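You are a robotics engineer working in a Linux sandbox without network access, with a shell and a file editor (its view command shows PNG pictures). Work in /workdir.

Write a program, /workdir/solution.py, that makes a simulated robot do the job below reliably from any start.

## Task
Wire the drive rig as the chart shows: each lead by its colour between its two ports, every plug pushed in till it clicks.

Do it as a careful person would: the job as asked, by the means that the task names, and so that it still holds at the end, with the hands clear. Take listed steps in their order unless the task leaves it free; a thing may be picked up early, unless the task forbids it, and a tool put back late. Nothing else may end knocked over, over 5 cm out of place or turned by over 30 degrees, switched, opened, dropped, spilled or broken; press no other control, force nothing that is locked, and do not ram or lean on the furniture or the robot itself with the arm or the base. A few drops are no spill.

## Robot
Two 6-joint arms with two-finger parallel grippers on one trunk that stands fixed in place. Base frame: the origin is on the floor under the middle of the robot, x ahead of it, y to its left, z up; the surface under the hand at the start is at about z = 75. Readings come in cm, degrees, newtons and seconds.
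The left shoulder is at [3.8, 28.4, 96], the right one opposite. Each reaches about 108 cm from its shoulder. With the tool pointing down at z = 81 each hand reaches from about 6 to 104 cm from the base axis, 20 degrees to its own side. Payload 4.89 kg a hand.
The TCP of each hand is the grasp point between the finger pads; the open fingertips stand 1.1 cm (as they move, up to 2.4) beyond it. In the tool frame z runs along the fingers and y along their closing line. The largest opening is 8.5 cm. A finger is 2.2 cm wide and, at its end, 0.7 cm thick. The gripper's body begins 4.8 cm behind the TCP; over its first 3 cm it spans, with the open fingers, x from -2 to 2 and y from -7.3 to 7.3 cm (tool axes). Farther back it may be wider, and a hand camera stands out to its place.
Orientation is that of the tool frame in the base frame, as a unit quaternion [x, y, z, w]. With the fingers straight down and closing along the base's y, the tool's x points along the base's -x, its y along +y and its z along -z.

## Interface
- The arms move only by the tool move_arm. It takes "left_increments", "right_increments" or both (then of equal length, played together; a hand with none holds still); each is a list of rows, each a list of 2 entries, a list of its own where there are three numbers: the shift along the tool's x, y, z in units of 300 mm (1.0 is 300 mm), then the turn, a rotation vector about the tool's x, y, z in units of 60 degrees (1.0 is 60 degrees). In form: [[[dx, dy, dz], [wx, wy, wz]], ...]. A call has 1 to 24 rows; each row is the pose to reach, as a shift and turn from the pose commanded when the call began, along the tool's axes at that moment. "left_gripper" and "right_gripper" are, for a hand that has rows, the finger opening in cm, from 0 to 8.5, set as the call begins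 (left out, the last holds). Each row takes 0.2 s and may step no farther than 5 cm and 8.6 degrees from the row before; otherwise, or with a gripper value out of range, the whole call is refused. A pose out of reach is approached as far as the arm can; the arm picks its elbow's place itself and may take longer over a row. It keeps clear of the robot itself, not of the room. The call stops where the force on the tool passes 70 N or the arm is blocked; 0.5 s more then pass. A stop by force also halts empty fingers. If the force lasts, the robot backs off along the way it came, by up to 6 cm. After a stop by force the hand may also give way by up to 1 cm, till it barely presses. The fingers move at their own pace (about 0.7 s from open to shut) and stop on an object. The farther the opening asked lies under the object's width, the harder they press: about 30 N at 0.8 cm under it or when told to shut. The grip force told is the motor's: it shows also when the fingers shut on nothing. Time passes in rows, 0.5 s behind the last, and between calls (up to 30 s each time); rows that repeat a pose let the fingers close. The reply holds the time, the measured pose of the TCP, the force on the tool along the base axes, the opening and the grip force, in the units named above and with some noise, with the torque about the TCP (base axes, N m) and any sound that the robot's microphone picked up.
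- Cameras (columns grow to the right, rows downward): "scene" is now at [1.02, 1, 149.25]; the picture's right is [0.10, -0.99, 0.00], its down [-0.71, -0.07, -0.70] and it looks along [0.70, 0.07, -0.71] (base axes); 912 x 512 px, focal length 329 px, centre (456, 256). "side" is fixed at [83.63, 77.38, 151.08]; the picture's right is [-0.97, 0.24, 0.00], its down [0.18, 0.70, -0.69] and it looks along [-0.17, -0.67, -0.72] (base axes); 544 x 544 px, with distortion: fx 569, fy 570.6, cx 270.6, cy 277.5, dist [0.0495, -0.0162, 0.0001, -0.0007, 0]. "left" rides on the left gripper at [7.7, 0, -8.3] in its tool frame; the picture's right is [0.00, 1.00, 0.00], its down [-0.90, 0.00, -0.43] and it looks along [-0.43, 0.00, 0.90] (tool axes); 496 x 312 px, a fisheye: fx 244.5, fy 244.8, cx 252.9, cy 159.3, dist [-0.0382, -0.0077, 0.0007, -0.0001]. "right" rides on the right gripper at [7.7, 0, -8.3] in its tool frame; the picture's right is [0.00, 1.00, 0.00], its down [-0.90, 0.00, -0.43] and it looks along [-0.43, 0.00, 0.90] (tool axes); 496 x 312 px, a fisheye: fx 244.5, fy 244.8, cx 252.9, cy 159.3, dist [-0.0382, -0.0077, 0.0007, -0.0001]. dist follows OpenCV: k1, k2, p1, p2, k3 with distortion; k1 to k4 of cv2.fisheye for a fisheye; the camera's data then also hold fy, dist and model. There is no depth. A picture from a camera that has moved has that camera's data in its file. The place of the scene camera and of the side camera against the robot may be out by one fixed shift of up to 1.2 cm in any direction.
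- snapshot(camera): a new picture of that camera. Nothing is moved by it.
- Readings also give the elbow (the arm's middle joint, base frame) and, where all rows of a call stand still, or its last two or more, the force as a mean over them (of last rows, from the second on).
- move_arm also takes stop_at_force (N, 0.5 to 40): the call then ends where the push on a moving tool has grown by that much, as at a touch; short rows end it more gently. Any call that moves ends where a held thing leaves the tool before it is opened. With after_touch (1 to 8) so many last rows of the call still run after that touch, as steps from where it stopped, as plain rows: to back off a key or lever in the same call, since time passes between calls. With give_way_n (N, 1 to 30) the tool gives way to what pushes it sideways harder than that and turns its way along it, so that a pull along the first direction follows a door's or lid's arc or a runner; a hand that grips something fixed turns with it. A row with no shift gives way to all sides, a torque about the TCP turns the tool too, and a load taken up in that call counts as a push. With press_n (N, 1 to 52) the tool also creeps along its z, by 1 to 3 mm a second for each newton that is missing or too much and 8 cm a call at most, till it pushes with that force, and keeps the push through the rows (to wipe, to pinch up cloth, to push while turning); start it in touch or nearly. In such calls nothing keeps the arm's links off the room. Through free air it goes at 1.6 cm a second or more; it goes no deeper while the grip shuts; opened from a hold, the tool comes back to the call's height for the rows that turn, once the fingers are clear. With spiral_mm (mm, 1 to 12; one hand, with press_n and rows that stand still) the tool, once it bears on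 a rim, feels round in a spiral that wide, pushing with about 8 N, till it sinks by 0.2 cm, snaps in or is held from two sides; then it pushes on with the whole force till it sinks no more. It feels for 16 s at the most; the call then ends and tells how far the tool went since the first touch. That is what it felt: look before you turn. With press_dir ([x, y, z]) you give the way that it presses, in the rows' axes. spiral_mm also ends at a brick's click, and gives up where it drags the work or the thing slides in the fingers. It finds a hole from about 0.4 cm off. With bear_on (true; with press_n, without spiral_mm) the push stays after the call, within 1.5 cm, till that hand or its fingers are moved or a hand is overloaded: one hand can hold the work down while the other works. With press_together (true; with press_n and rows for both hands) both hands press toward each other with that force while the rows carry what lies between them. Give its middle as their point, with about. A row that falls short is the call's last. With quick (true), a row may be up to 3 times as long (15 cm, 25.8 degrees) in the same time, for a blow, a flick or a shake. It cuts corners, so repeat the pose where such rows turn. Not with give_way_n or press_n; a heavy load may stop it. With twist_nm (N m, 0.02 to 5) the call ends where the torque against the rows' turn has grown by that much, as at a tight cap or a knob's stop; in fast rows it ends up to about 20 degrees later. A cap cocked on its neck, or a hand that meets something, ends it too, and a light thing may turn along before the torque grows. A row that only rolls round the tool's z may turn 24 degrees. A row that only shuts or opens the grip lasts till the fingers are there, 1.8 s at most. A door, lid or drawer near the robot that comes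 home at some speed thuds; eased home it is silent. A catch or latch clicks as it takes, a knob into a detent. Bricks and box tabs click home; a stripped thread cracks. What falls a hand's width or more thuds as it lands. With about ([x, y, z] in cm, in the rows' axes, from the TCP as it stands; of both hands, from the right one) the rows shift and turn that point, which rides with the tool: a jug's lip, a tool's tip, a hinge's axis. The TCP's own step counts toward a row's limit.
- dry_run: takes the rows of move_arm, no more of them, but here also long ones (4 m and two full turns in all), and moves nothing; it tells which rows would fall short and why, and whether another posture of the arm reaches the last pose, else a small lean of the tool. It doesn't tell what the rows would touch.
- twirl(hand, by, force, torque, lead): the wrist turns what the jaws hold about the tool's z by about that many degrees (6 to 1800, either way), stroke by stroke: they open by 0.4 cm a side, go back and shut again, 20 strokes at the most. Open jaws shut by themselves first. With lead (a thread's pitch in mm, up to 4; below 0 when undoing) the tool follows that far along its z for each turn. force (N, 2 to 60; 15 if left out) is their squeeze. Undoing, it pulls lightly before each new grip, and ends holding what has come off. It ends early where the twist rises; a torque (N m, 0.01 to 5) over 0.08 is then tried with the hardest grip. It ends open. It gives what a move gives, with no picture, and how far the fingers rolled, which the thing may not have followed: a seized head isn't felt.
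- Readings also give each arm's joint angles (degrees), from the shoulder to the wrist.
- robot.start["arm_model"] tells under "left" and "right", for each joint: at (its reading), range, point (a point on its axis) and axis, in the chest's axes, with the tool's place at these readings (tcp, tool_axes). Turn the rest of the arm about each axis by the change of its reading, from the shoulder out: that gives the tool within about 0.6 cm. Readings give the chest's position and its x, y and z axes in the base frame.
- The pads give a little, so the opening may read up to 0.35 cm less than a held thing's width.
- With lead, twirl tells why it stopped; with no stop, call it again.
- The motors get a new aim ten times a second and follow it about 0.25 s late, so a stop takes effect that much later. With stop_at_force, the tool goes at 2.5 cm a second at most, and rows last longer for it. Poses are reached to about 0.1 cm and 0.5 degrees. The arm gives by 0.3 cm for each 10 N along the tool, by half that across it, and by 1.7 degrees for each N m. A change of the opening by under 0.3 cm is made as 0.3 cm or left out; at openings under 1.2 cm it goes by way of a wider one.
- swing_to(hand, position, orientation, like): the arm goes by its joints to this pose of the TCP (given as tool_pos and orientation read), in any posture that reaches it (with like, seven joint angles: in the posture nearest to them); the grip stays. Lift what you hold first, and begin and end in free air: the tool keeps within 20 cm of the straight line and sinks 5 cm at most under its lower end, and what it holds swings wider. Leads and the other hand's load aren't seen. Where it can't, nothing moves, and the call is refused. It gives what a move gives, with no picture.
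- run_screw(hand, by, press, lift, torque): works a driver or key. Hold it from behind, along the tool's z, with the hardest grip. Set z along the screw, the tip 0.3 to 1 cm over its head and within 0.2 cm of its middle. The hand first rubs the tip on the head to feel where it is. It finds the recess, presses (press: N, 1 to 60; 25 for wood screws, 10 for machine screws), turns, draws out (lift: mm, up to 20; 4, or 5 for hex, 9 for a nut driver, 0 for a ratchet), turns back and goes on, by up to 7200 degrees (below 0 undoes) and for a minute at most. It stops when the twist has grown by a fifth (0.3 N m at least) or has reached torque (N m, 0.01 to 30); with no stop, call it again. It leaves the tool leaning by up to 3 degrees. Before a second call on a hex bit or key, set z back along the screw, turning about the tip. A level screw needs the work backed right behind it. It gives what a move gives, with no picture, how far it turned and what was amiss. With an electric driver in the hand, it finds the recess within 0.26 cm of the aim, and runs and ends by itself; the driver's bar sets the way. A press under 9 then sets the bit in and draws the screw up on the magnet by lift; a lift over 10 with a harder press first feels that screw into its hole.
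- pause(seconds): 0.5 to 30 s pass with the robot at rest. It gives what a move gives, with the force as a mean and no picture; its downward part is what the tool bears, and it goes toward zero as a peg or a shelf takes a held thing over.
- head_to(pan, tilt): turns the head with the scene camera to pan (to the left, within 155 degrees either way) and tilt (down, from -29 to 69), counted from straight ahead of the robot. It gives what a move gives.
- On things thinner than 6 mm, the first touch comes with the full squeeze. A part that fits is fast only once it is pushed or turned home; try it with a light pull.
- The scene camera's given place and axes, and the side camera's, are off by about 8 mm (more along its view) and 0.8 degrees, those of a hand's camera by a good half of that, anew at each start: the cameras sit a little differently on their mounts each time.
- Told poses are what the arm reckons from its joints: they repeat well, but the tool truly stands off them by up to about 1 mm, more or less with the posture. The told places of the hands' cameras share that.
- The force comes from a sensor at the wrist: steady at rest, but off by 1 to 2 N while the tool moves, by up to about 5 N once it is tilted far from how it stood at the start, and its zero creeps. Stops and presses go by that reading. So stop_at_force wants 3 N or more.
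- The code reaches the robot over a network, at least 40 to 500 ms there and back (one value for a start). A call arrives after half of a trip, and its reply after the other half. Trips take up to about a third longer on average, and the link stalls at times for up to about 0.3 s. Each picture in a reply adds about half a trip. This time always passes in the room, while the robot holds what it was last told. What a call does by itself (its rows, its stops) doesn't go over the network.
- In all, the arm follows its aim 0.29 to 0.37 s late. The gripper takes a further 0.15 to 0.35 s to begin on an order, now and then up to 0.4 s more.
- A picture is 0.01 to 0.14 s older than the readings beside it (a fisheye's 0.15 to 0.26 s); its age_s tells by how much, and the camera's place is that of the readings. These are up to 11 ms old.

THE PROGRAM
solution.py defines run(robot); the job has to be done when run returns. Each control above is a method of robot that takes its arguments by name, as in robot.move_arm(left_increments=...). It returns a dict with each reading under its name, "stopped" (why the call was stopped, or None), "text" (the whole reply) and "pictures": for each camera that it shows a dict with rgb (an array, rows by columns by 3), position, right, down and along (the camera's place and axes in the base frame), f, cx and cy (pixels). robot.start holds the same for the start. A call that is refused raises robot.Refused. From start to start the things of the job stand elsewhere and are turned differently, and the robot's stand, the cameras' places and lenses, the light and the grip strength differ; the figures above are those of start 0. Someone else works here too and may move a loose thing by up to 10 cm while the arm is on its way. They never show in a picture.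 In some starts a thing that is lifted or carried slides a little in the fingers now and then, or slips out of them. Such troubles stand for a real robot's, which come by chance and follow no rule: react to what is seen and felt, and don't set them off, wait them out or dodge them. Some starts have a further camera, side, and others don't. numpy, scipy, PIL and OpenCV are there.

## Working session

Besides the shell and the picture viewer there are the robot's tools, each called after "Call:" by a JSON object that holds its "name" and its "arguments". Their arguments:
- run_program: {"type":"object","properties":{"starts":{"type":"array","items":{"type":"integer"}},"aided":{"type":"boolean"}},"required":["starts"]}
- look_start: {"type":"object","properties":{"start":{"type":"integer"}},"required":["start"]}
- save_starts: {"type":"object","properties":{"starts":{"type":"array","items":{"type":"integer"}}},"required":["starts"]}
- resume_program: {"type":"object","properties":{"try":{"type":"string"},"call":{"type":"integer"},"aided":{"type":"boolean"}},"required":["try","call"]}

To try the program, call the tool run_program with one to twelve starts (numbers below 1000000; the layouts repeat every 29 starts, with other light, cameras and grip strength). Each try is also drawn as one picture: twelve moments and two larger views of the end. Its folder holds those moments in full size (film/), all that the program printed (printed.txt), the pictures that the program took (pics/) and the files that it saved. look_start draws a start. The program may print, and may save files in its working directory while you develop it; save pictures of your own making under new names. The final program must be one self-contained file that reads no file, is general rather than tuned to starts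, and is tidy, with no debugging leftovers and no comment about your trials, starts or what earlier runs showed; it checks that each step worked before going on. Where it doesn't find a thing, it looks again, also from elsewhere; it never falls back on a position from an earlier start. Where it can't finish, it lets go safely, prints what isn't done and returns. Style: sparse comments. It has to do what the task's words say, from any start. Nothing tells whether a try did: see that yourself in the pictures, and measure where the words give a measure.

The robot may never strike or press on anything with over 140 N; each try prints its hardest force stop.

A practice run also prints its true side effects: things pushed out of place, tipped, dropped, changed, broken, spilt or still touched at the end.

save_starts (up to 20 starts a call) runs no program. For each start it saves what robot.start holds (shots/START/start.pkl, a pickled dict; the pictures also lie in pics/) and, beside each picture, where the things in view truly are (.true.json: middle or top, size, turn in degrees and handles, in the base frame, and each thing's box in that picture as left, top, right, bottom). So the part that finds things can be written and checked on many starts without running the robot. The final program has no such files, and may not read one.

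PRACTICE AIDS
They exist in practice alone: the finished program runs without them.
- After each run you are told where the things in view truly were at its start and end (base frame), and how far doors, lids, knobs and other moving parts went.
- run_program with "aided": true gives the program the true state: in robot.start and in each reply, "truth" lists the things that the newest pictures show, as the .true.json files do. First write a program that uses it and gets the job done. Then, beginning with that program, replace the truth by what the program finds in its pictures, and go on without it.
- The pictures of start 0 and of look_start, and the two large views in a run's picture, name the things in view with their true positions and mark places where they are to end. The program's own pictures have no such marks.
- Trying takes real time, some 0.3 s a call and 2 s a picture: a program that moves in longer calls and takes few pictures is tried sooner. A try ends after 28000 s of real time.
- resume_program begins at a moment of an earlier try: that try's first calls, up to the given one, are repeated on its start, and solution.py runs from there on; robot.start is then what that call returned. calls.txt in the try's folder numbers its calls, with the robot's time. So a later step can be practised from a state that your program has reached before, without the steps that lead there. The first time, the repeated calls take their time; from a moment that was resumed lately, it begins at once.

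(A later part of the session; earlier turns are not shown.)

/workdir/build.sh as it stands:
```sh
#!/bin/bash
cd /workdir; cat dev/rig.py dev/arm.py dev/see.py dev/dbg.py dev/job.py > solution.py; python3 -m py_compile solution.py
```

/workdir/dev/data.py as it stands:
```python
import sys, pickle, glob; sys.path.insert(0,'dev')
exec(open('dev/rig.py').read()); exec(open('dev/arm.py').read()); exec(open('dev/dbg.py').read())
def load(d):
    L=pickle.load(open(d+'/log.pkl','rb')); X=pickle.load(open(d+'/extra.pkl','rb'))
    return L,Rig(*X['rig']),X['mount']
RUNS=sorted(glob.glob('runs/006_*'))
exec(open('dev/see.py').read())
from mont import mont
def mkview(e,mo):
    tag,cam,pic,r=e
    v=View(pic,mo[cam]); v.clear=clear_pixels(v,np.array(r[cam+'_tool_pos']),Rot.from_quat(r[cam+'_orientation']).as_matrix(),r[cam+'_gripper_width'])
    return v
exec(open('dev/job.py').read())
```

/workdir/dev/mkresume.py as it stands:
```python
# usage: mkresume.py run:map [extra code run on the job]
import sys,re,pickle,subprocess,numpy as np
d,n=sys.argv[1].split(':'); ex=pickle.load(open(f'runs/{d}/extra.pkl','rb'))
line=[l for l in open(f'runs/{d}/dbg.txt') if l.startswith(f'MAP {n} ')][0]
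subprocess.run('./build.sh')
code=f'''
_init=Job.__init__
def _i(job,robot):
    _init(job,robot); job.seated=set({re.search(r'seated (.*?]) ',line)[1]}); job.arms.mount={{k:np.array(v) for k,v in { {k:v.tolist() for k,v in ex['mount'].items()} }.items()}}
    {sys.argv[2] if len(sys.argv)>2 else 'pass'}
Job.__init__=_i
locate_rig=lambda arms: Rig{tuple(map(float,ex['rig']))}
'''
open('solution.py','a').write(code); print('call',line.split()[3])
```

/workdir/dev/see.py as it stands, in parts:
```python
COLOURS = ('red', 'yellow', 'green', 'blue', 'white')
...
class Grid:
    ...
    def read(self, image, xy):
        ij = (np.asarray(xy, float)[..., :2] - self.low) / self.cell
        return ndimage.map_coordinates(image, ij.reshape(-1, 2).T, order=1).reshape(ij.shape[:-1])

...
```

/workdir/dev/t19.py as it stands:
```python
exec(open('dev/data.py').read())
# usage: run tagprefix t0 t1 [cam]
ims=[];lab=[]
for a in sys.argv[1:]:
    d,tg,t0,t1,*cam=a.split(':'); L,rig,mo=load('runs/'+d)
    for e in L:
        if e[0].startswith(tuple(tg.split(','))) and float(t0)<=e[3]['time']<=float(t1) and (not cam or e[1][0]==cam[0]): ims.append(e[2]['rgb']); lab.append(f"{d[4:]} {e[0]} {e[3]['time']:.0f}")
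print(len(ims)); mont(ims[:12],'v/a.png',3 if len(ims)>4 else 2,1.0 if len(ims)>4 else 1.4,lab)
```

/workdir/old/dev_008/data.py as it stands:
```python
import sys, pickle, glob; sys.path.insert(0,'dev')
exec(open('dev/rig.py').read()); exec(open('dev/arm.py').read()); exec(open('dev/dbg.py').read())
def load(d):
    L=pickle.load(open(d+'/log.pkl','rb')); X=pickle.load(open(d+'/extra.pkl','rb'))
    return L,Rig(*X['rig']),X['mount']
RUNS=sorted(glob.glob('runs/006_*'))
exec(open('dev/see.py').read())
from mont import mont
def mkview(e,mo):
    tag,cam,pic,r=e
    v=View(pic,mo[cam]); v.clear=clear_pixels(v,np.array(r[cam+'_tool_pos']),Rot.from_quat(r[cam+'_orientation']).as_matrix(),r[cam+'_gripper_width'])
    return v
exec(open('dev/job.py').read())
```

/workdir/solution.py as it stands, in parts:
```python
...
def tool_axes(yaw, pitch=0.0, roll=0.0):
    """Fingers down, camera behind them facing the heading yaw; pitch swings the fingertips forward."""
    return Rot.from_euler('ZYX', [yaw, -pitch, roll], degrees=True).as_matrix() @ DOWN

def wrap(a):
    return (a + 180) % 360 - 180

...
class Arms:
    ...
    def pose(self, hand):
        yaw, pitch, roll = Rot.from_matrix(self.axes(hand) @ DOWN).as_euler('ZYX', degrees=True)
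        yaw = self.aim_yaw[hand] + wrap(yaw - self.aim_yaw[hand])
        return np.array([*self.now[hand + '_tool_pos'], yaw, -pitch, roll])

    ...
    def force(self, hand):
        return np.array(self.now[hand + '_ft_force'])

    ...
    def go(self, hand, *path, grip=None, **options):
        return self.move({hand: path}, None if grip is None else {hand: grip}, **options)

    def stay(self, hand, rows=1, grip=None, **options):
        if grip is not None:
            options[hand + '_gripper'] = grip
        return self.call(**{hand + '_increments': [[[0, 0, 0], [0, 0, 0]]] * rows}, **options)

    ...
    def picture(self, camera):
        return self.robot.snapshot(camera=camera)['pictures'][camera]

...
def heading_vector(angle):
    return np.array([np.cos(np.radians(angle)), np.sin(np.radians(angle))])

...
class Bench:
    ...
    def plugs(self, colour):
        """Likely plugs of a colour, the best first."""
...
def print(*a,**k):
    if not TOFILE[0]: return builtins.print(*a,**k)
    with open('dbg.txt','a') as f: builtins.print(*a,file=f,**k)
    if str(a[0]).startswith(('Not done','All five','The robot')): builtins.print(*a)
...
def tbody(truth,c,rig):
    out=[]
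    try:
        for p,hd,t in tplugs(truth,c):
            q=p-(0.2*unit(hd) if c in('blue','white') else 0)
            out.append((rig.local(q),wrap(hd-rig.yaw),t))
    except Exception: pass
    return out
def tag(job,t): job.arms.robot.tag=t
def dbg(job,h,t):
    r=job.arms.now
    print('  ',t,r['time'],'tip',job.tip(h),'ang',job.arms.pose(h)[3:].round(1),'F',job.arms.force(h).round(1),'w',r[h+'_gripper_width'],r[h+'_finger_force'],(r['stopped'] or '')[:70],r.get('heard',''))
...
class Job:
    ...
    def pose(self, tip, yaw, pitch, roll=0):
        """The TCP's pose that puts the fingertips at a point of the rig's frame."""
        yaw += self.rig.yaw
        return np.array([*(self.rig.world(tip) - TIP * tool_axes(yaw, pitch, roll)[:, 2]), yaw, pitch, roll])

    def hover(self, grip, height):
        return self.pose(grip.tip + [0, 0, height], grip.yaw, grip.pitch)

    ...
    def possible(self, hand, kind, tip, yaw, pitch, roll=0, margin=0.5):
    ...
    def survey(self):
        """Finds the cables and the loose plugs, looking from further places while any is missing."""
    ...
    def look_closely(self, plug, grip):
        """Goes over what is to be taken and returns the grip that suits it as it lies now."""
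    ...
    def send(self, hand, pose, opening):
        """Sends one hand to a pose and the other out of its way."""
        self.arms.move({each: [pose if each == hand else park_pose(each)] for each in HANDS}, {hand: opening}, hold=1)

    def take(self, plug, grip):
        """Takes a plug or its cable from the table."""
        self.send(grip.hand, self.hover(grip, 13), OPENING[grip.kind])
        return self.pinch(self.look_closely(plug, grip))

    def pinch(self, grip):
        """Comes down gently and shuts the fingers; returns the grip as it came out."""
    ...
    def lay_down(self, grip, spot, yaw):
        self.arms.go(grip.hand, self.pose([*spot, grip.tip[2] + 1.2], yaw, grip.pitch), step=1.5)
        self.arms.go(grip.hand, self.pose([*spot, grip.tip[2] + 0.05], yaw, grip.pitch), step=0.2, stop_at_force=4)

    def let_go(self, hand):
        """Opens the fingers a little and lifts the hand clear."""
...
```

Call:
{"name": "resume_program", "arguments": {"try": "011_start39", "call": 515, "aided": true}}

```text
start 39: the program crashed; ended at 912 s after 48 calls; force stops 0; side effects: none; picture: runs/012_start39/film.png
truly, at the start (base frame, cm): red lead middle [83.6, 26.8, 75.3]; red plug middle [83.5, 43.2, 75.7], turned 0.0 degrees; red plug middle [83.7, 10.4, 75.7], turned -180.0 degrees; yellow lead middle [67.6, -24.4, 75.3]; yellow plug middle [72.2, -8.6, 75.7], turned -16.0 degrees; yellow plug middle [63.0, -40.1, 75.7], turned 164.0 degrees; green lead middle [73.9, 31.6, 75.3]; green plug middle [69.2, 47.3, 75.7], turned 17.0 degrees; green plug middle [78.6, 15.8, 75.7], turned -163.0 degrees; blue lead middle [77.8, -6.5, 75.3]; blue plug middle [73.6, 9.6, 75.7], turned 15.0 degrees; blue plug middle [81.9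, -22.5, 75.7], turned -165.0 degrees; white lead middle [66.5, -15.5, 75.3]; white plug middle [68.6, 1.0, 75.7], turned -7.0 degrees; white plug middle [64.2, -31.9, 75.7], turned 171.0 degrees
truly, at the end (base frame, cm): red lead middle [76.2, 27.9, 76.8]; red plug middle [83.6, 37.5, 78.6], turned -90.0 degrees; red plug middle [83.6, 18.5, 78.6], turned -91.0 degrees; yellow lead middle [75.5, 20.8, 76.8]; yellow plug middle [83.6, 28.0, 78.6], turned -90.0 degrees; yellow plug middle [83.6, 13.5, 78.6], turned -90.0 degrees; green lead middle [75.3, 1.0, 77.0]; green plug middle [83.6, 8.5, 78.6], turned -90.0 degrees; green plug middle [83.6, -5.9, 78.6], turned -92.0 degrees; blue lead middle [73.9, -7.1, 77.9]; blue plug middle [65.0, 4.6, 75.8], turned -54.0 degrees; blue plug middle [83.8, -15.5, 78.6], turned -90.0 degrees; white lead middle [74.9, -25.6, 76.8]; white plug middle [83.8, -20.5, 78.6], turned -90.0 degrees; white plug middle [83.8, -30.0, 78.6], turned -90.0 degrees; wiring chart middle [106.1, 8.3, 91.8], turned -90.0 degrees
Traceback (most recent call last):
  File "solution.py", line 1133, in run
    job.work()
    ~~~~~~~~^^
  File "solution.py", line 1166, in work
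    job.pinch(first); arms.stay(hand,3); eye('shut')
    ~~~~~~~~~^^^^^^^
  File "solution.py", line 950, in pinch
    raise Setback('the hand did not get there')
<run_path>.Setback: the hand did not get there
```

```bash
cd /workdir && cut -c1-250 runs/012_start39/dbg.txt; python3 dev/t19.py 012_start39:x0:0:9999
```

```text
MAP 1 call 6 seated [0, 1, 2, 3, 4, 6, 7, 8, 9] missing [] b(-19,1,120)u 
   close blue [-19.43   1.24] 120 sc 0.88 err [ 0.09 -0.16] 0 z [74.9, 76.7]
   before 875.8 tip [-19.64   1.37   6.28] ang [30.   0.2 -0.1] F [-0.3  0.1 -0.2] w 5.41 0.1  
       [(array([-19.52,   1.08,   0.85]), 120, 86, -61.0, [74.9, 76.7])]
   down 881.2 tip [-19.84   1.67   0.95] ang [30.5 39.8 -0. ] F [-3.   0.8  0.1] w 5.41 0.0  
   shut 882.7 tip [-19.83   1.67   0.97] ang [30.4 39.9 -0. ] F [-2.7  0.5  0.4] w 4.08 27.0  
   shut 884.0 tip [-19.83   1.67   0.97] ang [30.4 39.9 -0. ] F [-3.   0.6  0. ] w 4.08 26.4  
       [(array([-19.31,   1.29,   0.85]), 123, 89, -58.0, [75.0, 76.5])]
   lifted 885.5 tip [-19.95   1.66   2.15] ang [30.4 39.9 -0. ] F [-3.2  0.5 -0.7] w 4.08 26.6  
       [(array([-19.42,   1.29,   2.05]), 122, 89, -60.0, [76.2, 77.7])]
   turned 889.0 tip [-19.8    1.71   2.13] ang [ 30.  -33.6  -0. ] F [1.  0.4 0.7] w 4.08 26.8  
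       [(array([-19.62,   1.19,   1.95]), 121, 92, -149.0, [75.9, 77.9])]
   lowered 890.7 tip [-19.84   1.61   1.63] ang [ 30.  -33.8  -0.1] F [0.6 0.  0.4] w 4.08 26.6  
       [(array([-19.62,   0.99,   1.35]), 121, 92, -149.0, [75.4, 77.3])]
   opened 893.5 tip [-19.84   1.61   1.56] ang [ 30.2 -33.9   0.3] F [0.4 0.2 0.3] w 5.44 0.0  
       [(array([-19.9 ,   0.59,   0.85]), 125, 86, -54.0, [74.9, 76.7])]
   clear 894.6 tip [-19.99   1.5    4.7 ] ang [ 30.3 -33.6   0.3] F [0.6 0.  1. ] w 5.44 0.0  
       [(array([-19.9 ,   0.59,   0.85]), 125, 86, -54.0, [74.9, 76.7])]
MAP 2 call 41 seated [0, 1, 2, 3, 4, 6, 7, 8, 9] missing [] b(-20,0,126)u 
   close blue [-19.81   0.64] 128 sc 0.89 err [-0.01 -0.1 ] 3 z [74.9, 76.7]
   before 910.1 tip [-19.99   0.9    6.26] ang [35.5  0.3  0. ] F [0.1 0.9 0.3] w 5.44 0.1  
       [(array([-19.9 ,   0.59,   0.85]), 125, 86, -54.0, [74.9, 76.7])]
14
```

View /workdir/v/a.png

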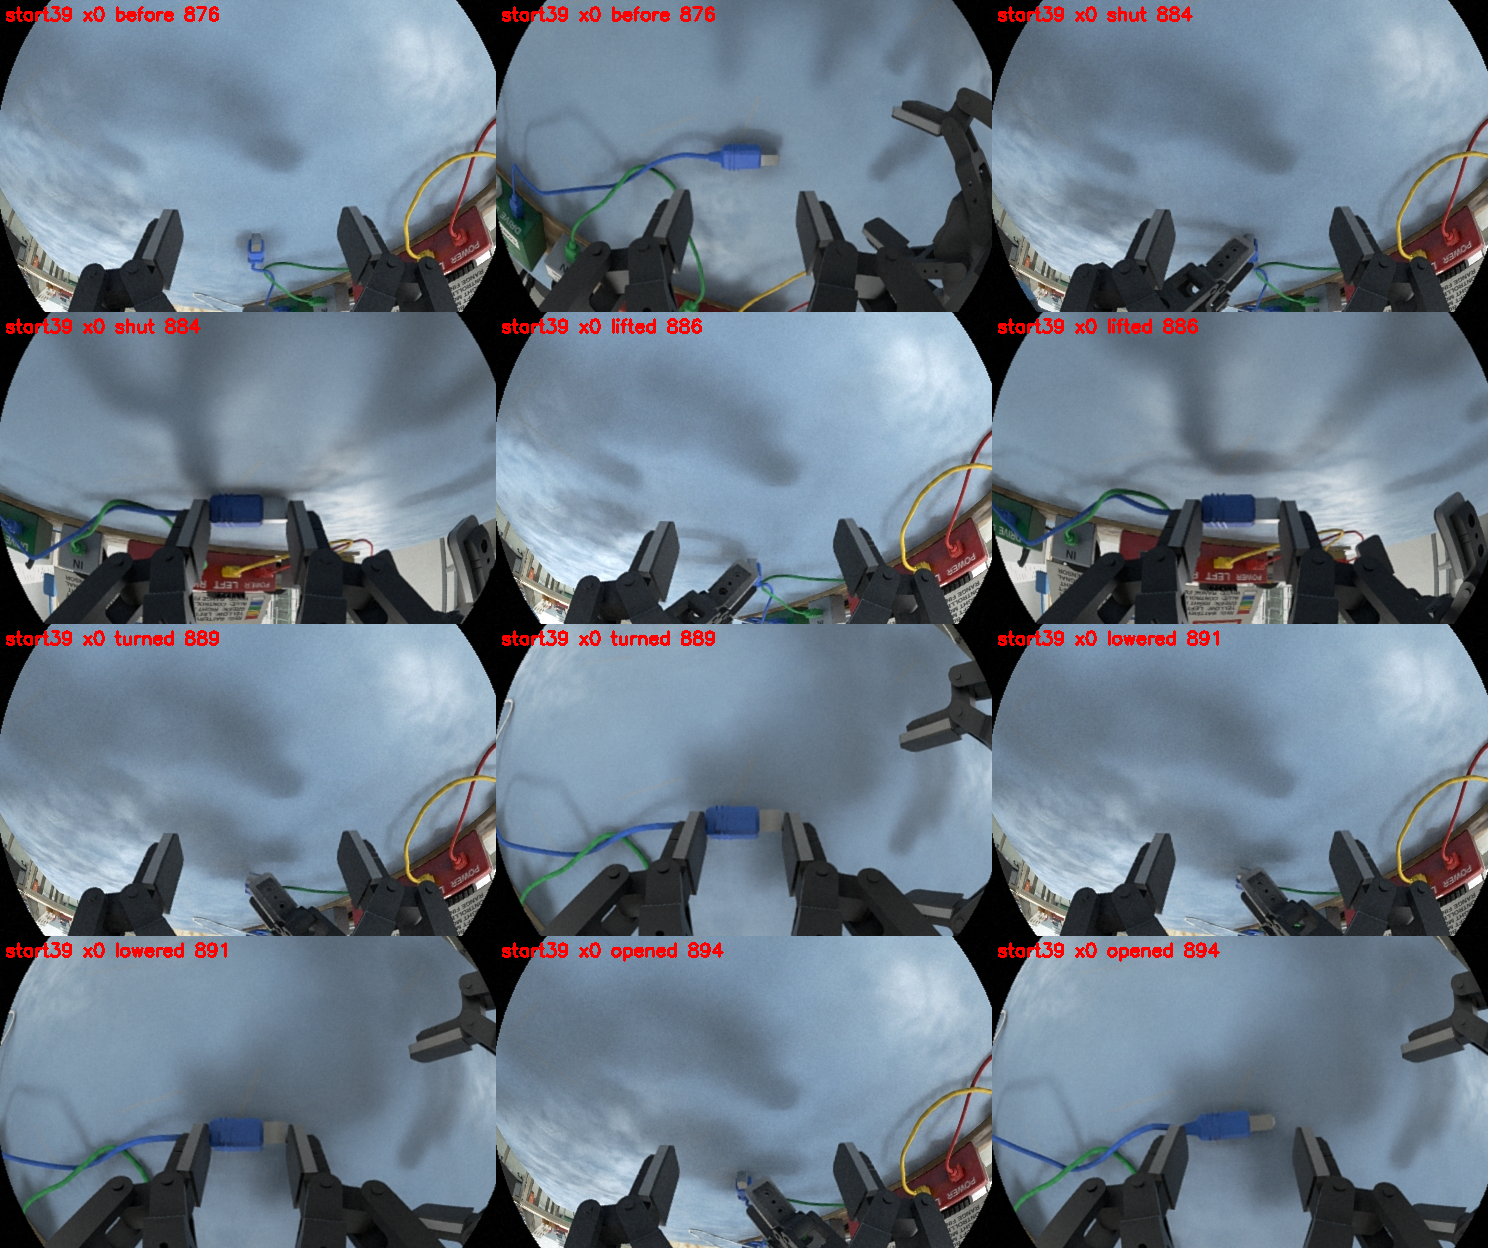

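```bash
cd /workdir && grep -B3 "^   rolled" runs/011_start39/dbg.txt | grep -v "^--" | grep -v "down" | cut -c1-150; grep -A12 "t 1586" runs/011_start39/dbg.txt | cut -c1-200
```

```text
   close blue [-19.27   1.16] 120 sc 0.88 err [-0.06 -0.25] -0 z [74.9, 76.7]
   shut 875.2 tip [-19.69   1.62   0.95] ang [29.4 45.   0.1] F [-0.8  0.6 -0.7] w 4.13 26.3  
   rolled 880.6 tip [-19.41   1.78   1.27] ang [ 29.5 -29.8   0.1] F [0.8 0.2 1.2] w 4.13 26.6 stopped in row 7 (left hand): the force on the tool cha
   close blue [-19.58  -0.4 ] 124 sc 0.88 err [-0.03 -0.25] 0 z [74.9, 76.9]
   shut 928.7 tip [-19.74   0.2    1.06] ang [ 33.5 -30.3   0. ] F [0.8 0.3 4. ] w 2.85 26.7  
   rolled 933.0 tip [-20.18  -0.06   1.89] ang [33.1 45.1 -0.1] F [-0.3  0.8 -1.3] w 2.85 27.0 stopped in row 3 (left hand): the force on the tool cha
   close blue [-19.13   0.49] 112 sc 0.87 err [ 0.07 -0.15] 1 z [74.8, 77.0]
   shut 981.3 tip [-19.48   0.9    0.87] ang [21.3 45.4  0.2] F [-3.4  0.4 -0.2] w 2.8 26.7  
   rolled 986.0 tip [-19.21   1.15   1.81] ang [ 21.1 -30.    0.1] F [1.3 0.1 0.3] w 2.8 26.9 stopped in row 5 (right hand): the force on the tool cha
   close blue [-19.58   0.27] 120 sc 0.89 err [ 0.01 -0.16] 0 z [74.9, 76.8]
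   shut 1029.1 tip [-19.68   0.84   1.22] ang [ 29.7 -29.8  -0.3] F [1.9 0.4 4.1] w 2.8 26.8  
   rolled 1033.7 tip [-20.12   0.71   1.63] ang [29.4 45.   0.3] F [-2.4  0.4 -0.2] w 2.8 26.0 stopped in row 5 (right hand): the force on the tool ch
   close blue [-19.2    1.31] 119 sc 0.87 err [ 0.05 -0.17] 1 z [74.9, 76.8]
   shut 1076.5 tip [-19.69   1.72   0.95] ang [28.9 45.2  0.3] F [-0.9  1.  -0.1] w 2.8 27.2  
   rolled 1081.3 tip [-19.29   1.92   1.7 ] ang [ 28.8 -30.1   0.1] F [0.8 0.4 1.5] w 2.8 26.9 stopped in row 6 (left hand): the force on the tool cha
   close blue [-19.5    0.87] 121 sc 0.88 err [-0.03 -0.23] 1 z [74.9, 76.8]
   shut 1123.6 tip [-19.68   1.48   1.08] ang [ 31.3 -30.1   0.1] F [2.2 0.2 3.6] w 2.85 26.7  
   rolled 1128.1 tip [-19.99   1.22   1.8 ] ang [31.2 45.  -0.1] F [-0.5  0.5 -0.9] w 2.85 26.4 stopped in row 4 (left hand): the force on the tool ch
   close blue [-19.35   1.53] 120 sc 0.88 err [-0.05 -0.17] -1 z [75.0, 76.8]
   shut 1170.6 tip [-19.87   1.89   1.05] ang [28.9 45.2  0.3] F [-1.   0.2  1.4] w 2.8 26.5  
   rolled 1175.2 tip [-19.52   2.21   1.72] ang [ 29.7 -30.3   0.2] F [1.3 0.2 1.1] w 2.8 26.6 stopped in row 4 (left hand): the force on the tool cha
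   close blue [-19.8    1.09] 122 sc 0.87 err [ 0.05 -0.29] -1 z [75.0, 76.8]
   shut 1218.2 tip [-19.93   1.69   1.13] ang [ 32.1 -30.2  -0. ] F [ 2.7 -0.3  5.6] w 2.85 26.6  
   rolled 1222.7 tip [-20.38   1.43   1.82] ang [32. 45.  0.] F [ 0.   0.4 -0.4] w 2.85 26.5 stopped in row 4 (left hand): the force on the tool chang
   close blue [-19.35   1.92] 121 sc 0.87 err [ 0.03 -0.21] -0 z [75.0, 76.8]
   shut 1265.4 tip [-19.87   2.31   1.05] ang [30.7 45.3  0.1] F [-0.9  0.4  2. ] w 2.8 27.1  
   rolled 1270.0 tip [-19.52   2.55   1.72] ang [ 31.2 -30.2  -0.1] F [ 0.8 -0.1  1.5] w 2.8 26.5 stopped in row 5 (left hand): the force on the tool 
   close blue [-19.65   1.24] 126 sc 0.87 err [-0.05 -0.15] 1 z [75.0, 76.8]
   shut 1312.9 tip [-19.83   1.86   1.21] ang [ 35.8 -30.   -0.2] F [ 3.4 -0.5  6. ] w 2.8 26.4  
   rolled 1317.5 tip [-20.2    1.57   1.68] ang [35.5 45.  -0.1] F [-0.6  0.4 -0.5] w 2.8 26.9 stopped in row 5 (left hand): the force on the tool cha
   close blue [-19.13   2.14] 122 sc 0.86 err [ 0.03 -0.24] -0 z [75.0, 76.8]
   shut 1361.2 tip [-19.65   2.53   0.9 ] ang [31.9 45.1  0.1] F [0.2 0.5 0. ] w 2.8 26.4  
   rolled 1366.0 tip [-19.29   2.76   1.71] ang [ 31.8 -30.   -0.1] F [ 0.8 -0.5  1.1] w 2.8 26.8 stopped in row 5 (left hand): the force on the tool 
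   close blue [-19.42   1.46] 123 sc 0.87 err [-0.05 -0.19] -1 z [75.0, 76.8]
   shut 1408.1 tip [-19.59   2.03   1.16] ang [ 33.  -30.2   0.2] F [ 1.2 -0.1  4. ] w 2.85 27.2  
   rolled 1412.6 tip [-19.97   1.8    1.71] ang [33.1 45.3 -0.4] F [-0.4  0.7 -1.1] w 2.85 26.5 stopped in row 5 (left hand): the force on the tool ch
   close blue [-18.75   2.52] 120 sc 0.87 err [ 0.03 -0.22] 0 z [75.0, 76.8]
   shut 1455.8 tip [-19.23   2.9    1.04] ang [30.  45.3  0. ] F [-0.2  0.4 -0.2] w 2.8 27.2  
   rolled 1460.5 tip [-18.86   3.13   1.64] ang [ 30.1 -30.3  -0. ] F [ 0.9 -0.1  2.2] w 2.8 26.8 stopped in row 5 (left hand): the force on the tool 
   close blue [-19.2    1.61] 124 sc 0.88 err [-0.02 -0.24] -1 z [75.0, 76.8]
   shut 1503.5 tip [-19.38   2.21   1.26] ang [ 34.1 -30.2  -0.3] F [2.6 0.  5.1] w 2.8 26.7  
   rolled 1508.0 tip [-19.75   1.93   1.68] ang [33.4 45.1  0.5] F [-0.2  0.6 -0.1] w 2.8 26.6 stopped in row 4 (left hand): the force on the tool cha
   close blue [-18.52   2.44] 122 sc 0.87 err [ 0.02 -0.25] 0 z [75.0, 76.8]
   shut 1551.1 tip [-19.06   2.83   1.07] ang [32.2 45.1  0.1] F [-1.4  0.3  1.9] w 2.8 27.0  
   rolled 1555.7 tip [-18.75   3.04   1.7 ] ang [ 32.2 -30.1  -0.1] F [1. 0. 1.] w 2.8 26.8 stopped in row 4 (left hand): the force on the tool change
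   close blue [-19.06   1.6 ] 125 sc 0.85 err [-0.11  0.01] 1 z [75.0, 76.8]
   shut 1600.7 tip [-19.2    2.27   1.  ] ang [-145.2   45.2    0. ] F [1.6 0.3 4.8] w 2.8 26.9  
   rolled 1605.4 tip [-19.55   1.95   1.57] ang [-145.1  -30.3   -0.2] F [-0.2  0.5 -0.4] w 2.8 27.0 stopped in row 5 (left hand): the force on the to
STEP ('blue', 'rolls') cost 38.0 t 1586 left length tip [-19.33   2.09   0.75] yaw -145 pitch 0 -> [ 45 -30]
   close blue [-19.06   1.6 ] 125 sc 0.85 err [-0.11  0.01] 1 z [75.0, 76.8]
   down 1598.8 tip [-19.19   2.23   1.  ] ang [-145.2   45.1   -0.1] F [ 1.6 -0.1  2. ] w 5.41 0.1  
   shut 1600.7 tip [-19.2    2.27   1.  ] ang [-145.2   45.2    0. ] F [1.6 0.3 4.8] w 2.8 26.9  
   rolled 1605.4 tip [-19.55   1.95   1.57] ang [-145.1  -30.3   -0.2] F [-0.2  0.5 -0.4] w 2.8 27.0 stopped in row 5 (left hand): the force on the tool changed by as much 
MAP 40 call 618 seated [0, 1, 2, 3, 4, 6, 7, 8, 9] missing [] b(-19,2,130)u 
STEP ('blue', 'insertions') cost 14.0 t 1617 left side tip [-19.04   1.71   0.27] yaw 130 pitch 8 -> 5
   close blue [-19.36   2.14] 128 sc 0.81 err [ 0.08 -0.11] -3 z [75.0, 76.8]
   down 1628.2 tip [-19.17   1.99   0.29] ang [127.8   7.8   0.1] F [0.4 0.2 1.3] w 2.8 0.1  
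   shut 1629.6 tip [-19.16   1.99   0.28] ang [127.3   7.7   0.1] F [ 0.4 -0.2  0.9] w 1.47 27.0  
   carried 1640.0 tip [-4.07 -0.18  3.15] ang [-0.1  8.   0.4] F [0.  0.1 0.3] w 1.52 26.6  
   held inhand [-0.1   0.01  0.18] hd 0 tilt 91 z [77.9, 79.4]
   probe 0.0 0.0 0.0 1641.1 tip [-3.3  -0.32  3.15] ang [-0.5  7.9 -0.1] F [0.1 0.2 0.2] w 1.52 26.5  
```

```bash
cd /workdir && python3 dev/mkresume.py 011_start39:9 && cat >> solution.py <<'EOF'

def work(job):
    job.rig=locate_rig(job.arms); arms=job.arms; hand='right'
    for n,(side,over) in enumerate(((-1,-50),(1,-50),(-1,-100),(1,-100))):
        job.survey(); plug=job.plugs[0]
        def eye(t):
            tag(job,f'x{n} {t}'); arms.picture(hand); dbg(job,hand,t)
            print('      ',[(q.round(2),round(h),t['tilt'],'roll',round((t['yaw']-h)%180),t['foot_top_z']) for q,h,t in tbody(arms.robot.truth,'blue',job.rig)][-1:])
        for hand in ('right','left'):
            grip=job.grip(hand,plug,'length',wrap(plug.heading+90*side),0)
            if grip and all(job.possible(*grip[:4],p) for p in (40,-50,over)): break
        print('TRIAL',n,side,over,hand)
        job.send(hand,job.hover(grip,13),5.4)
        grip=job.look_closely(plug,grip)
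        first, last, most = (grip._replace(tip=grip.tip - 0.05 * tool_axes(grip.yaw, pitch)[:, 2], pitch=pitch) for pitch in (40,-50,over))
        job.pinch(first); eye('shut')
        h=1.2 if over==-50 else 8
        arms.go(hand, job.hover(first, h), job.hover(most, h),hold=5); eye('turned')
        arms.go(hand, job.hover(last, h), job.hover(last, 1.2),hold=2)
        arms.go(hand, job.hover(last, 0), step=0.2,stop_at_force=3.5); arms.stay(hand,2); eye('lowered')
        arms.stay(hand,grip=5.4); arms.stay(hand,3); eye('opened')
        job.let_go(hand); eye('clear')
Job.work=work
EOF
```

```text
call 145
```

Call:
{"name": "resume_program", "arguments": {"try": "011_start39", "call": 515, "aided": true}}

```text
start 39: the program crashed; ended at 880 s after 12 calls; force stops 0; side effects: none; picture: runs/013_start39/film.png
truly, at the start (base frame, cm): red lead middle [83.6, 26.8, 75.3]; red plug middle [83.5, 43.2, 75.7], turned 0.0 degrees; red plug middle [83.7, 10.4, 75.7], turned -180.0 degrees; yellow lead middle [67.6, -24.4, 75.3]; yellow plug middle [72.2, -8.6, 75.7], turned -16.0 degrees; yellow plug middle [63.0, -40.1, 75.7], turned 164.0 degrees; green lead middle [73.9, 31.6, 75.3]; green plug middle [69.2, 47.3, 75.7], turned 17.0 degrees; green plug middle [78.6, 15.8, 75.7], turned -163.0 degrees; blue lead middle [77.8, -6.5, 75.3]; blue plug middle [73.6, 9.6, 75.7], turned 15.0 degrees; blue plug middle [81.9, -22.5, 75.7], turned -165.0 degrees; white lead middle [66.5, -15.5, 75.3]; white plug middle [68.6, 1.0, 75.7], turned -7.0 degrees; white plug middle [64.2, -31.9, 75.7], turned 171.0 degrees
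truly, at the end (base frame, cm): red lead middle [76.2, 27.9, 76.8]; red plug middle [83.6, 37.5, 78.6], turned -90.0 degrees; red plug middle [83.6, 18.5, 78.6], turned -91.0 degrees; yellow lead middle [75.5, 20.8, 76.8]; yellow plug middle [83.6, 28.0, 78.6], turned -90.0 degrees; yellow plug middle [83.6, 13.5, 78.6], turned -90.0 degrees; green lead middle [75.3, 1.2, 77.0]; green plug middle [83.6, 8.5, 78.6], turned -90.0 degrees; green plug middle [83.6, -5.9, 78.6], turned -92.0 degrees; blue lead middle [73.8, -6.4, 77.5]; blue plug middle [66.3, 7.2, 75.8], turned -64.0 degrees; blue plug middle [83.8, -15.5, 78.6], turned -90.0 degrees; white lead middle [74.9, -25.6, 76.8]; white plug middle [83.8, -20.5, 78.6], turned -90.0 degrees; white plug middle [83.8, -30.0, 78.6], turned -90.0 degrees; wiring chart middle [106.1, 8.3, 91.8], turned -90.0 degrees
Traceback (most recent call last):
  File "solution.py", line 1133, in run
    job.work()
    ~~~~~~~~^^
  File "solution.py", line 1166, in work
    job.pinch(first); eye('shut')
    ~~~~~~~~~^^^^^^^
  File "solution.py", line 965, in pinch
    raise Setback('the grip missed')
<run_path>.Setback: the grip missed
```

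```bash
cd /workdir && cut -c1-170 runs/013_start39/dbg.txt
```

```text
MAP 1 call 6 seated [0, 1, 2, 3, 4, 6, 7, 8, 9] missing [] b(-19,1,120)u 
TRIAL 0 -1 -50 left
   close blue [-19.27   1.16] 122 sc 0.88 err [-0.06 -0.25] 2 z [74.9, 76.7]
   down 878.2 tip [-19.58   1.57   0.85] ang [31.4 40.2 -0.4] F [-0.2  0.2  0.1] w 5.41 0.5  
   shut 879.6 tip [-19.6    1.64   0.76] ang [31.5 40.3 -0.6] F [-0.6  0.4 -0.1] w 0.0 20.1 stopped in row 1 (left hand): the held thing left the tool; the comman 
```

```bash
cd /workdir && cat > dev/t22.py <<'EOF'
exec(open('dev/data.py').read())
import builtins
for d in sorted(glob.glob('runs/'+sys.argv[1])):
    L,rig,mo=load(d); last={}
    out=[]
    for e in L:
        if e[0]!='survey' or not e[3]['truth']: continue
        for c in COLOURS:
            tb=tbody(e[3]['truth'],c,rig)
            if len(tb)<2: continue
            st=tuple(sorted('E' if t['foot_top_z'][1]-t['foot_top_z'][0]>1.45 and t['tilt']==90 else '-' if t['tilt']==90 else '?' for q,h,t in tb))
            if len(sys.argv)>2 and c==sys.argv[2]:
                s=' '.join(f"({q[0]:.0f},{q[1]:.0f},{q[2]:.1f} h{h:.0f} r{(t['yaw']-h)%360:.0f} t{t['tilt']} {t['foot_top_z'][1]-t['foot_top_z'][0]:.1f})" for q,h,t in tb)
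                if s!=last.get('s'): print(round(e[3]['time']),s); last['s']=s
            if 'E' in st and last.get(c)!='E': out.append(f"{c}@{e[3]['time']:.0f}"); last[c]='E'
    print(d,out)
EOF
python3 dev/t22.py 010_start39 blue | head -24; python3 dev/t22.py '00[89]_*'; python3 dev/t22.py '010_*'
```

```text
23 (-3,-26,0.8 h-75 r270 t90 1.4) (-11,6,0.8 h105 r270 t90 1.4)
98 (-3,-26,0.8 h-75 r270 t90 1.4) (-15,4,0.8 h131 r270 t90 1.4)
131 (-25,-26,0.8 h-124 r270 t90 1.4) (-14,3,0.8 h105 r270 t90 1.4)
272 (-24,-27,0.8 h-139 r270 t90 1.4) (-14,2,0.8 h95 r270 t90 1.4)
301 (-22,-26,0.8 h-131 r270 t90 1.4) (-19,4,0.8 h98 r270 t90 1.4)
351 (-14,12,1.1 h-145 r270 t77 2.5) (-5,29,1.9 h177 r225 t58 4.4)
407 (-18,18,0.9 h-156 r270 t87 1.7) (-5,29,1.6 h173 r202 t68 3.5)
442 (-25,1,0.8 h-88 r210 t90 1.5) (-30,10,0.8 h162 r270 t91 1.5)
576 (-10,-2,0.8 h63 r287 t90 1.5) (-23,5,1.0 h-151 r270 t93 1.9)
618 (-10,-2,0.8 h54 r285 t90 1.5) (-25,9,0.8 h166 r270 t90 1.4)
637 (-10,-2,0.8 h49 r294 t90 1.5) (-25,9,0.8 h166 r270 t90 1.4)
665 (-9,-2,0.8 h40 r290 t90 1.5) (-26,10,0.8 h171 r270 t90 1.4)
684 (-9,-2,0.8 h39 r291 t90 1.5) (-26,10,0.8 h171 r270 t90 1.4)
713 (-9,-3,0.8 h30 r293 t90 1.5) (-26,10,0.8 h171 r270 t90 1.4)
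731 (-9,-3,0.8 h31 r292 t90 1.5) (-26,10,0.8 h171 r270 t90 1.4)
760 (-9,-3,0.8 h66 r286 t90 1.5) (-28,-0,0.8 h-159 r270 t90 1.4)
779 (-9,-3,0.8 h63 r292 t90 1.5) (-28,-0,0.8 h-159 r270 t90 1.4)
807 (-26,-8,0.8 h-139 r270 t90 1.4) (-8,-3,0.8 h95 r295 t90 1.5)
828 (-26,-8,0.8 h-139 r270 t90 1.4) (-8,-3,0.8 h93 r298 t90 1.5)
875 (-1,-19,3.7 h0 r270 t90 1.4) (-8,-2,0.8 h142 r63 t90 1.5)
905 (-1,-19,3.7 h0 r270 t90 1.4) (-20,1,1.0 h127 r180 t85 1.9)
933 (-1,-19,3.7 h0 r270 t90 1.4) (-19,2,0.9 h129 r197 t86 1.9)
958 (-1,-19,3.7 h0 r270 t90 1.4) (-20,1,1.0 h125 r180 t84 2.0)
986 (-1,-19,3.7 h0 r270 t90 1.4) (-19,2,1.0 h122 r180 t84 1.9)
runs/008_start14 []
runs/008_start2 []
runs/008_start3 []
runs/008_start8 []
runs/009_start29 []
runs/009_start33 []
runs/009_start34 []
runs/009_start35 []
runs/009_start36 []
runs/009_start38 []
runs/010_start39 ['blue@442']
runs/010_start41 ['green@459']
runs/010_start42 []
runs/010_start45 []
runs/010_start46 []
runs/010_start47 []
runs/010_start58 []
runs/010_start67 []
```

```bash
cd /workdir && cat > dev/x_roll.py <<'EOF'

def work(job):
    job.rig=locate_rig(job.arms); arms=job.arms; hand='right'
    for n,(side,over,wait) in enumerate(TRIALS):
        job.survey(); plug=job.plugs[0]
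        def eye(t):
            tag(job,f'x{n} {t}'); arms.picture(hand); dbg(job,hand,t)
            print('      ',[(q.round(2),round(h),t['tilt'],'roll',round((t['yaw']-h)%180),t['foot_top_z']) for q,h,t in tbody(arms.robot.truth,'blue',job.rig)][-1:])
        for hand in ('right','left'):
            grip=job.grip(hand,plug,'length',wrap(plug.heading+90*side),0)
            if grip and all(job.possible(*grip[:4],p) for p in (40,-50,over)): break
        print('TRIAL',n,side,over,wait,hand)
        job.send(hand,job.hover(grip,13),5.4)
        grip=job.look_closely(plug,grip)
        first, last, most = (grip._replace(tip=grip.tip - 0.3 * tool_axes(grip.yaw, pitch)[:, 2], pitch=pitch) for pitch in (40,-50,over))
        try:
            job.pinch(first); eye('shut')
            h=1.2 if over==-50 else 8
            arms.go(hand, job.hover(first, h), job.hover(most, h),hold=3)
            if wait: arms.robot.pause(seconds=wait)
            eye('turned')
            arms.go(hand, job.hover(last, h), job.hover(last, 1.2),hold=2)
            arms.go(hand, job.hover(last, 0), step=0.2,stop_at_force=3.5); arms.stay(hand,2); eye('lowered')
            arms.stay(hand,grip=5.4); arms.stay(hand,3); eye('opened')
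        except Setback as e: print(e)
        job.let_go(hand); eye('clear')
Job.work=work
EOF
python3 dev/mkresume.py 011_start39:9 && cat dev/x_roll.py >> solution.py && echo "TRIALS=((-1,-50,0),(-1,-50,25),(1,-50,0),(1,-50,25),(-1,-100,0),(1,-100,0))" >> solution.py
```

```text
call 145
```

Call:
{"name": "resume_program", "arguments": {"try": "011_start39", "call": 515, "aided": true}}

```text
start 39: the program ran to its end; ended at 1112 s after 142 calls; force stops 0; side effects: none; picture: runs/014_start39/film.png
truly, at the start (base frame, cm): red lead middle [83.6, 26.8, 75.3]; red plug middle [83.5, 43.2, 75.7], turned 0.0 degrees; red plug middle [83.7, 10.4, 75.7], turned -180.0 degrees; yellow lead middle [67.6, -24.4, 75.3]; yellow plug middle [72.2, -8.6, 75.7], turned -16.0 degrees; yellow plug middle [63.0, -40.1, 75.7], turned 164.0 degrees; green lead middle [73.9, 31.6, 75.3]; green plug middle [69.2, 47.3, 75.7], turned 17.0 degrees; green plug middle [78.6, 15.8, 75.7], turned -163.0 degrees; blue lead middle [77.8, -6.5, 75.3]; blue plug middle [73.6, 9.6, 75.7], turned 15.0 degrees; blue plug middle [81.9, -22.5, 75.7], turned -165.0 degrees; white lead middle [66.5, -15.5, 75.3]; white plug middle [68.6, 1.0, 75.7], turned -7.0 degrees; white plug middle [64.2, -31.9, 75.7], turned 171.0 degrees
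truly, at the end (base frame, cm): red lead middle [76.2, 27.9, 76.8]; red plug middle [83.6, 37.5, 78.6], turned -90.0 degrees; red plug middle [83.6, 18.5, 78.6], turned -91.0 degrees; yellow lead middle [75.5, 20.8, 76.8]; yellow plug middle [83.6, 28.0, 78.6], turned -90.0 degrees; yellow plug middle [83.6, 13.5, 78.6], turned -90.0 degrees; green lead middle [75.3, 0.8, 77.1]; green plug middle [83.6, 8.5, 78.6], turned -90.0 degrees; green plug middle [83.6, -6.0, 78.6], turned -91.0 degrees; blue lead middle [73.1, -6.9, 77.1]; blue plug middle [60.9, -1.3, 76.0], turned 95.0 degrees; blue plug middle [83.8, -15.5, 78.6], turned -90.0 degrees; white lead middle [74.9, -25.6, 76.8]; white plug middle [83.8, -20.5, 78.6], turned -90.0 degrees; white plug middle [83.8, -30.0, 78.6], turned -90.0 degrees
The robot refused a call: row 1 steps farther than a row can; nothing moved
Not done: the blue lead.
```

```bash
cd /workdir && grep -v "down\|close\|MAP" runs/014_start39/dbg.txt | cut -c1-120
```

```text
TRIAL 0 -1 -50 0 left
   shut 880.1 tip [-19.72   1.59   0.99] ang [29.9 39.9 -0.1] F [-0.6  0.6 -0.9] w 4.13 26.8  
   shut 880.1 tip [-19.72   1.59   0.99] ang [29.9 39.9 -0.1] F [-0.6  0.6 -0.9] w 4.13 26.8  
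       [(array([-19.21,   1.19,   0.85]), 123, 89, 'roll', 176, [75.0, 76.6])]
   turned 884.3 tip [-19.36   1.77   2.11] ang [ 29.5 -50.    0.2] F [ 2.  -0.2  1.5] w 4.13 27.0  
       [(array([-19.22,   1.19,   1.95]), 120, 94, 'roll', 90, [76.0, 77.7])]
   lowered 888.9 tip [-19.35   1.86   1.05] ang [ 29.5 -50.1   0.1] F [1.6 0.8 4.1] w 4.13 27.0  
       [(array([-19.22,   1.19,   0.85]), 120, 94, 'roll', 90, [74.9, 76.7])]
   opened 891.8 tip [-19.36   1.83   0.96] ang [ 29.4 -50.2  -0.1] F [ 1.6 -0.2  1.3] w 5.41 0.1  
       [(array([-20.27,  -0.19,   0.85]), 135, 87, 'roll', 179, [74.9, 76.7])]
   clear 893.4 tip [-19.48   1.85  14.5 ] ang [ 29.3 -50.   -0.1] F [2.  0.  1.4] w 5.41 0.1  
       [(array([-20.27,  -0.19,   0.85]), 135, 87, 'roll', 179, [74.9, 76.7])]
TRIAL 1 -1 -50 25 left
   shut 911.9 tip [-20.62   0.12   1.11] ang [44.9 40.  -0.1] F [-1.5  1.2  4.1] w 2.8 25.8  
   shut 911.9 tip [-20.62   0.12   1.11] ang [44.9 40.  -0.1] F [-1.5  1.2  4.1] w 2.8 25.8  
       [(array([-20.18,   0.51,   0.85]), 134, 86, 'roll', 179, [74.9, 76.7])]
   turned 916.1 tip [-20.3    0.54   2.  ] ang [ 44.8 -50.   -0. ] F [2.  0.  1.5] w 2.8 26.2  
       [(array([-20.27,   0.42,   1.15]), 139, 88, 'roll', 90, [75.1, 77.1])]
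   lowered 945.7 tip [-20.4    0.44   1.81] ang [ 44.8 -50.   -0. ] F [2.1 0.3 1.5] w 2.8 25.9  
       [(array([-20.47,   0.32,   0.95]), 139, 88, 'roll', 90, [75.0, 76.9])]
   opened 948.4 tip [-20.4    0.44   1.8 ] ang [ 44.8 -50.   -0. ] F [1.9 0.1 1.4] w 5.41 0.0  
       [(array([-21.05,  -0.67,   0.85]), 142, 87, 'roll', 179, [74.9, 76.7])]
   clear 949.9 tip [-20.4    0.42  14.61] ang [ 44.7 -49.8   0.1] F [ 1.9 -0.1  1.3] w 5.41 0.1  
       [(array([-21.05,  -0.67,   0.85]), 142, 87, 'roll', 179, [74.9, 76.7])]
TRIAL 2 1 -50 0 left
   shut 970.2 tip [-21.19  -0.21   0.98] ang [-130.7   39.7   -0.1] F [1.2 0.2 1.7] w 2.8 26.7  
   shut 970.2 tip [-21.19  -0.21   0.98] ang [-130.7   39.7   -0.1] F [1.2 0.2 1.7] w 2.8 26.7  
       [(array([-21.75,  -0.87,   0.85]), 145, 90, 'roll', 78, [75.0, 76.6])]
   turned 974.6 tip [-21.46  -0.49   2.13] ang [-131.1  -50.     0. ] F [-0.1  0.8 -1.3] w 2.8 26.8  
       [(array([-21.46,  -0.48,   1.15]), 138, 87, 'roll', 90, [75.2, 77.1])]
   lowered 978.6 tip [-21.46  -0.51   1.88] ang [-130.7  -50.     0. ] F [-0.9  0.5 -1.6] w 2.8 27.1  
       [(array([-21.46,  -0.48,   0.95]), 139, 87, 'roll', 90, [74.9, 76.8])]
   opened 981.7 tip [-21.46  -0.52   1.88] ang [-131.3  -50.1   -0.1] F [-0.5  0.8 -1.3] w 5.41 0.2  
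       [(array([-20.86,   0.42,   0.85]), 140, 87, 'roll', 179, [74.9, 76.7])]
   clear 983.1 tip [-21.5   -0.51  14.51] ang [-130.8  -49.9    0.2] F [-0.2  0.4 -1.5] w 5.41 0.1  
       [(array([-20.86,   0.42,   0.85]), 140, 87, 'roll', 179, [74.9, 76.7])]
TRIAL 3 1 -50 25 left
   shut 1005.2 tip [-21.05   0.87   0.98] ang [-131.3   39.9    0.2] F [ 1.1 -0.5  4.2] w 2.85 27.0  
   shut 1005.2 tip [-21.05   0.87   0.98] ang [-131.3   39.9    0.2] F [ 1.1 -0.5  4.2] w 2.85 27.0  
       [(array([-21.46,   0.33,   0.85]), 142, 88, 'roll', 178, [75.0, 76.6])]
   turned 1009.4 tip [-21.32   0.54   2.1 ] ang [-131.3  -49.9   -0. ] F [-0.1  0.9 -1.6] w 2.8 26.2  
       [(array([-21.27,   0.51,   1.25]), 137, 86, 'roll', 90, [75.2, 77.2])]
   lowered 1039.3 tip [-21.31   0.57   1.78] ang [-131.8  -50.1   -0.5] F [-0.4  0.5 -1.7] w 2.8 27.2  
       [(array([-21.27,   0.61,   0.95]), 137, 86, 'roll', 90, [74.9, 76.9])]
   opened 1042.4 tip [-21.31   0.57   1.78] ang [-131.8  -50.1   -0.5] F [-0.3  0.6 -1.4] w 5.41 0.0  
       [(array([-20.68,   1.21,   1.05]), 136, 90, 'roll', 90, [75.0, 76.9])]
   clear 1043.8 tip [-21.31   0.57  14.51] ang [-131.7  -50.2   -0.3] F [-0.1  0.6 -1.3] w 5.41 0.0  
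       [(array([-20.68,   1.21,   1.05]), 136, 90, 'roll', 90, [75.0, 76.9])]
TRIAL 4 -1 -100 0 left
   shut 1064.5 tip [-21.02   1.69   1.13] ang [44.4 40.3  0.5] F [-0.6  0.5  1.9] w 2.8 26.6  
   shut 1064.5 tip [-21.02   1.69   1.13] ang [44.4 40.3  0.5] F [-0.6  0.5  1.9] w 2.8 26.6  
       [(array([-20.6 ,   2.  ,   0.85]), 130, 88, 'roll', 11, [75.0, 76.6])]
   turned 1069.6 tip [-20.79   1.7    8.68] ang [ 36.8 -87.   -8.7] F [3.7 0.4 0.9] w 2.8 26.7 stopped in row 22 (left h
       [(array([-21.17,   1.22,   8.35]), 138, 88, 'roll', 90, [82.3, 84.4])]
   lowered 1075.2 tip [-20.76   2.02   1.38] ang [ 44.5 -50.   -0. ] F [1.7 0.1 1.3] w 2.8 27.1  
       [(array([-20.88,   1.82,   0.85]), 137, 87, 'roll', 90, [74.9, 76.6])]
   opened 1078.1 tip [-20.76   2.02   1.38] ang [ 44.5 -50.   -0. ] F [1.8 0.1 1.3] w 5.41 0.1  
       [(array([-22.27,  -0.29,   0.85]), 137, 87, 'roll', 0, [74.9, 76.7])]
   clear 1079.5 tip [-20.72   1.93  14.58] ang [ 44.7 -49.8   0.1] F [2.  0.1 1.6] w 5.41 0.1  
       [(array([-22.27,  -0.29,   0.85]), 137, 87, 'roll', 0, [74.9, 76.7])]
TRIAL 5 1 -100 0 left
   shut 1099.5 tip [-22.38   0.1    0.94] ang [-134.9   40.    -0. ] F [1.4 0.  1.4] w 2.85 26.6  
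   shut 1099.5 tip [-22.38   0.1    0.94] ang [-134.9   40.    -0. ] F [1.4 0.  1.4] w 2.85 26.6  
       [(array([-22.86,  -0.38,   0.75]), 142, 90, 'roll', 38, [75.0, 76.5])]
The robot refused a call: row 1 steps farther than a row can; nothing moved
END seated [0, 1, 2, 3, 4, 6, 7, 8, 9] t 1111.5  r2:-1.48 r0:-1.56 y3:-1.46 y1:-1.52 g6:-1.37 g4:-1.44 b7:-1.33 b6:-23.8
Not done: the blue lead.
```

```bash
cd /workdir && python3 dev/mkresume.py 011_start39:9 && cat dev/x_roll.py >> solution.py && cat >> solution.py <<'EOF'
TRIALS=((1,-50,0),(-1,-50,0),(1,-50,0))
def work2(job):
    job.rig=locate_rig(job.arms); arms=job.arms; hand='right'
    job.survey(); plug=job.plugs[0]
    def eye(t):
        tag(job,f'y {t}'); arms.picture(hand); dbg(job,hand,t)
        print('      ',[(q.round(2),round(h),t['tilt'],'roll',round((t['yaw']-h)%180),t['foot_top_z']) for q,h,t in tbody(arms.robot.truth,'blue',job.rig)])
    grip=job.take(plug,job.grip(hand,plug,'side',wrap(plug.heading+180),8))
    root=np.array([-2.6,-19.25])
    for r in (27,29,30,31,31.5,32):
        arms.go(hand,job.pose([*(root+r*heading_vector(170)),3.0],-10,8),step=2,hold=3); eye(f'r{r}')
        if arms.force(hand)[0]>1.5: break
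    job.lay_down(grip,root+(r-1)*heading_vector(170),-10); eye('down')
    job.let_go(hand); eye('clear')
    work(job)
Job.work=work2
EOF
```

```text
call 145
```

Call:
{"name": "resume_program", "arguments": {"try": "011_start39", "call": 515, "aided": true}}

```text
start 39: the program ran to its end; ended at 989 s after 96 calls; force stops 0; side effects: none; picture: runs/015_start39/film.png
truly, at the start (base frame, cm): red lead middle [83.6, 26.8, 75.3]; red plug middle [83.5, 43.2, 75.7], turned 0.0 degrees; red plug middle [83.7, 10.4, 75.7], turned -180.0 degrees; yellow lead middle [67.6, -24.4, 75.3]; yellow plug middle [72.2, -8.6, 75.7], turned -16.0 degrees; yellow plug middle [63.0, -40.1, 75.7], turned 164.0 degrees; green lead middle [73.9, 31.6, 75.3]; green plug middle [69.2, 47.3, 75.7], turned 17.0 degrees; green plug middle [78.6, 15.8, 75.7], turned -163.0 degrees; blue lead middle [77.8, -6.5, 75.3]; blue plug middle [73.6, 9.6, 75.7], turned 15.0 degrees; blue plug middle [81.9, -22.5, 75.7], turned -165.0 degrees; white lead middle [66.5, -15.5, 75.3]; white plug middle [68.6, 1.0, 75.7], turned -7.0 degrees; white plug middle [64.2, -31.9, 75.7], turned 171.0 degrees
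truly, at the end (base frame, cm): red lead middle [76.2, 27.9, 76.8]; red plug middle [83.6, 37.5, 78.6], turned -90.0 degrees; red plug middle [83.6, 18.5, 78.6], turned -91.0 degrees; yellow lead middle [75.5, 20.8, 76.8]; yellow plug middle [83.6, 28.0, 78.6], turned -90.0 degrees; yellow plug middle [83.6, 13.5, 78.6], turned -90.0 degrees; green lead middle [76.2, -1.3, 77.4]; green plug middle [83.6, 8.5, 78.6], turned -89.0 degrees; green plug middle [83.6, -6.1, 78.6], turned -88.0 degrees; blue lead middle [70.7, -9.4, 76.8]; blue plug middle [56.3, -10.3, 75.7], turned 88.0 degrees; blue plug middle [83.8, -15.5, 78.6], turned -91.0 degrees; white lead middle [74.9, -25.6, 76.8]; white plug middle [83.8, -20.5, 78.6], turned -90.0 degrees; white plug middle [83.8, -30.0, 78.6], turned -90.0 degrees
Not done: the blue lead.
```

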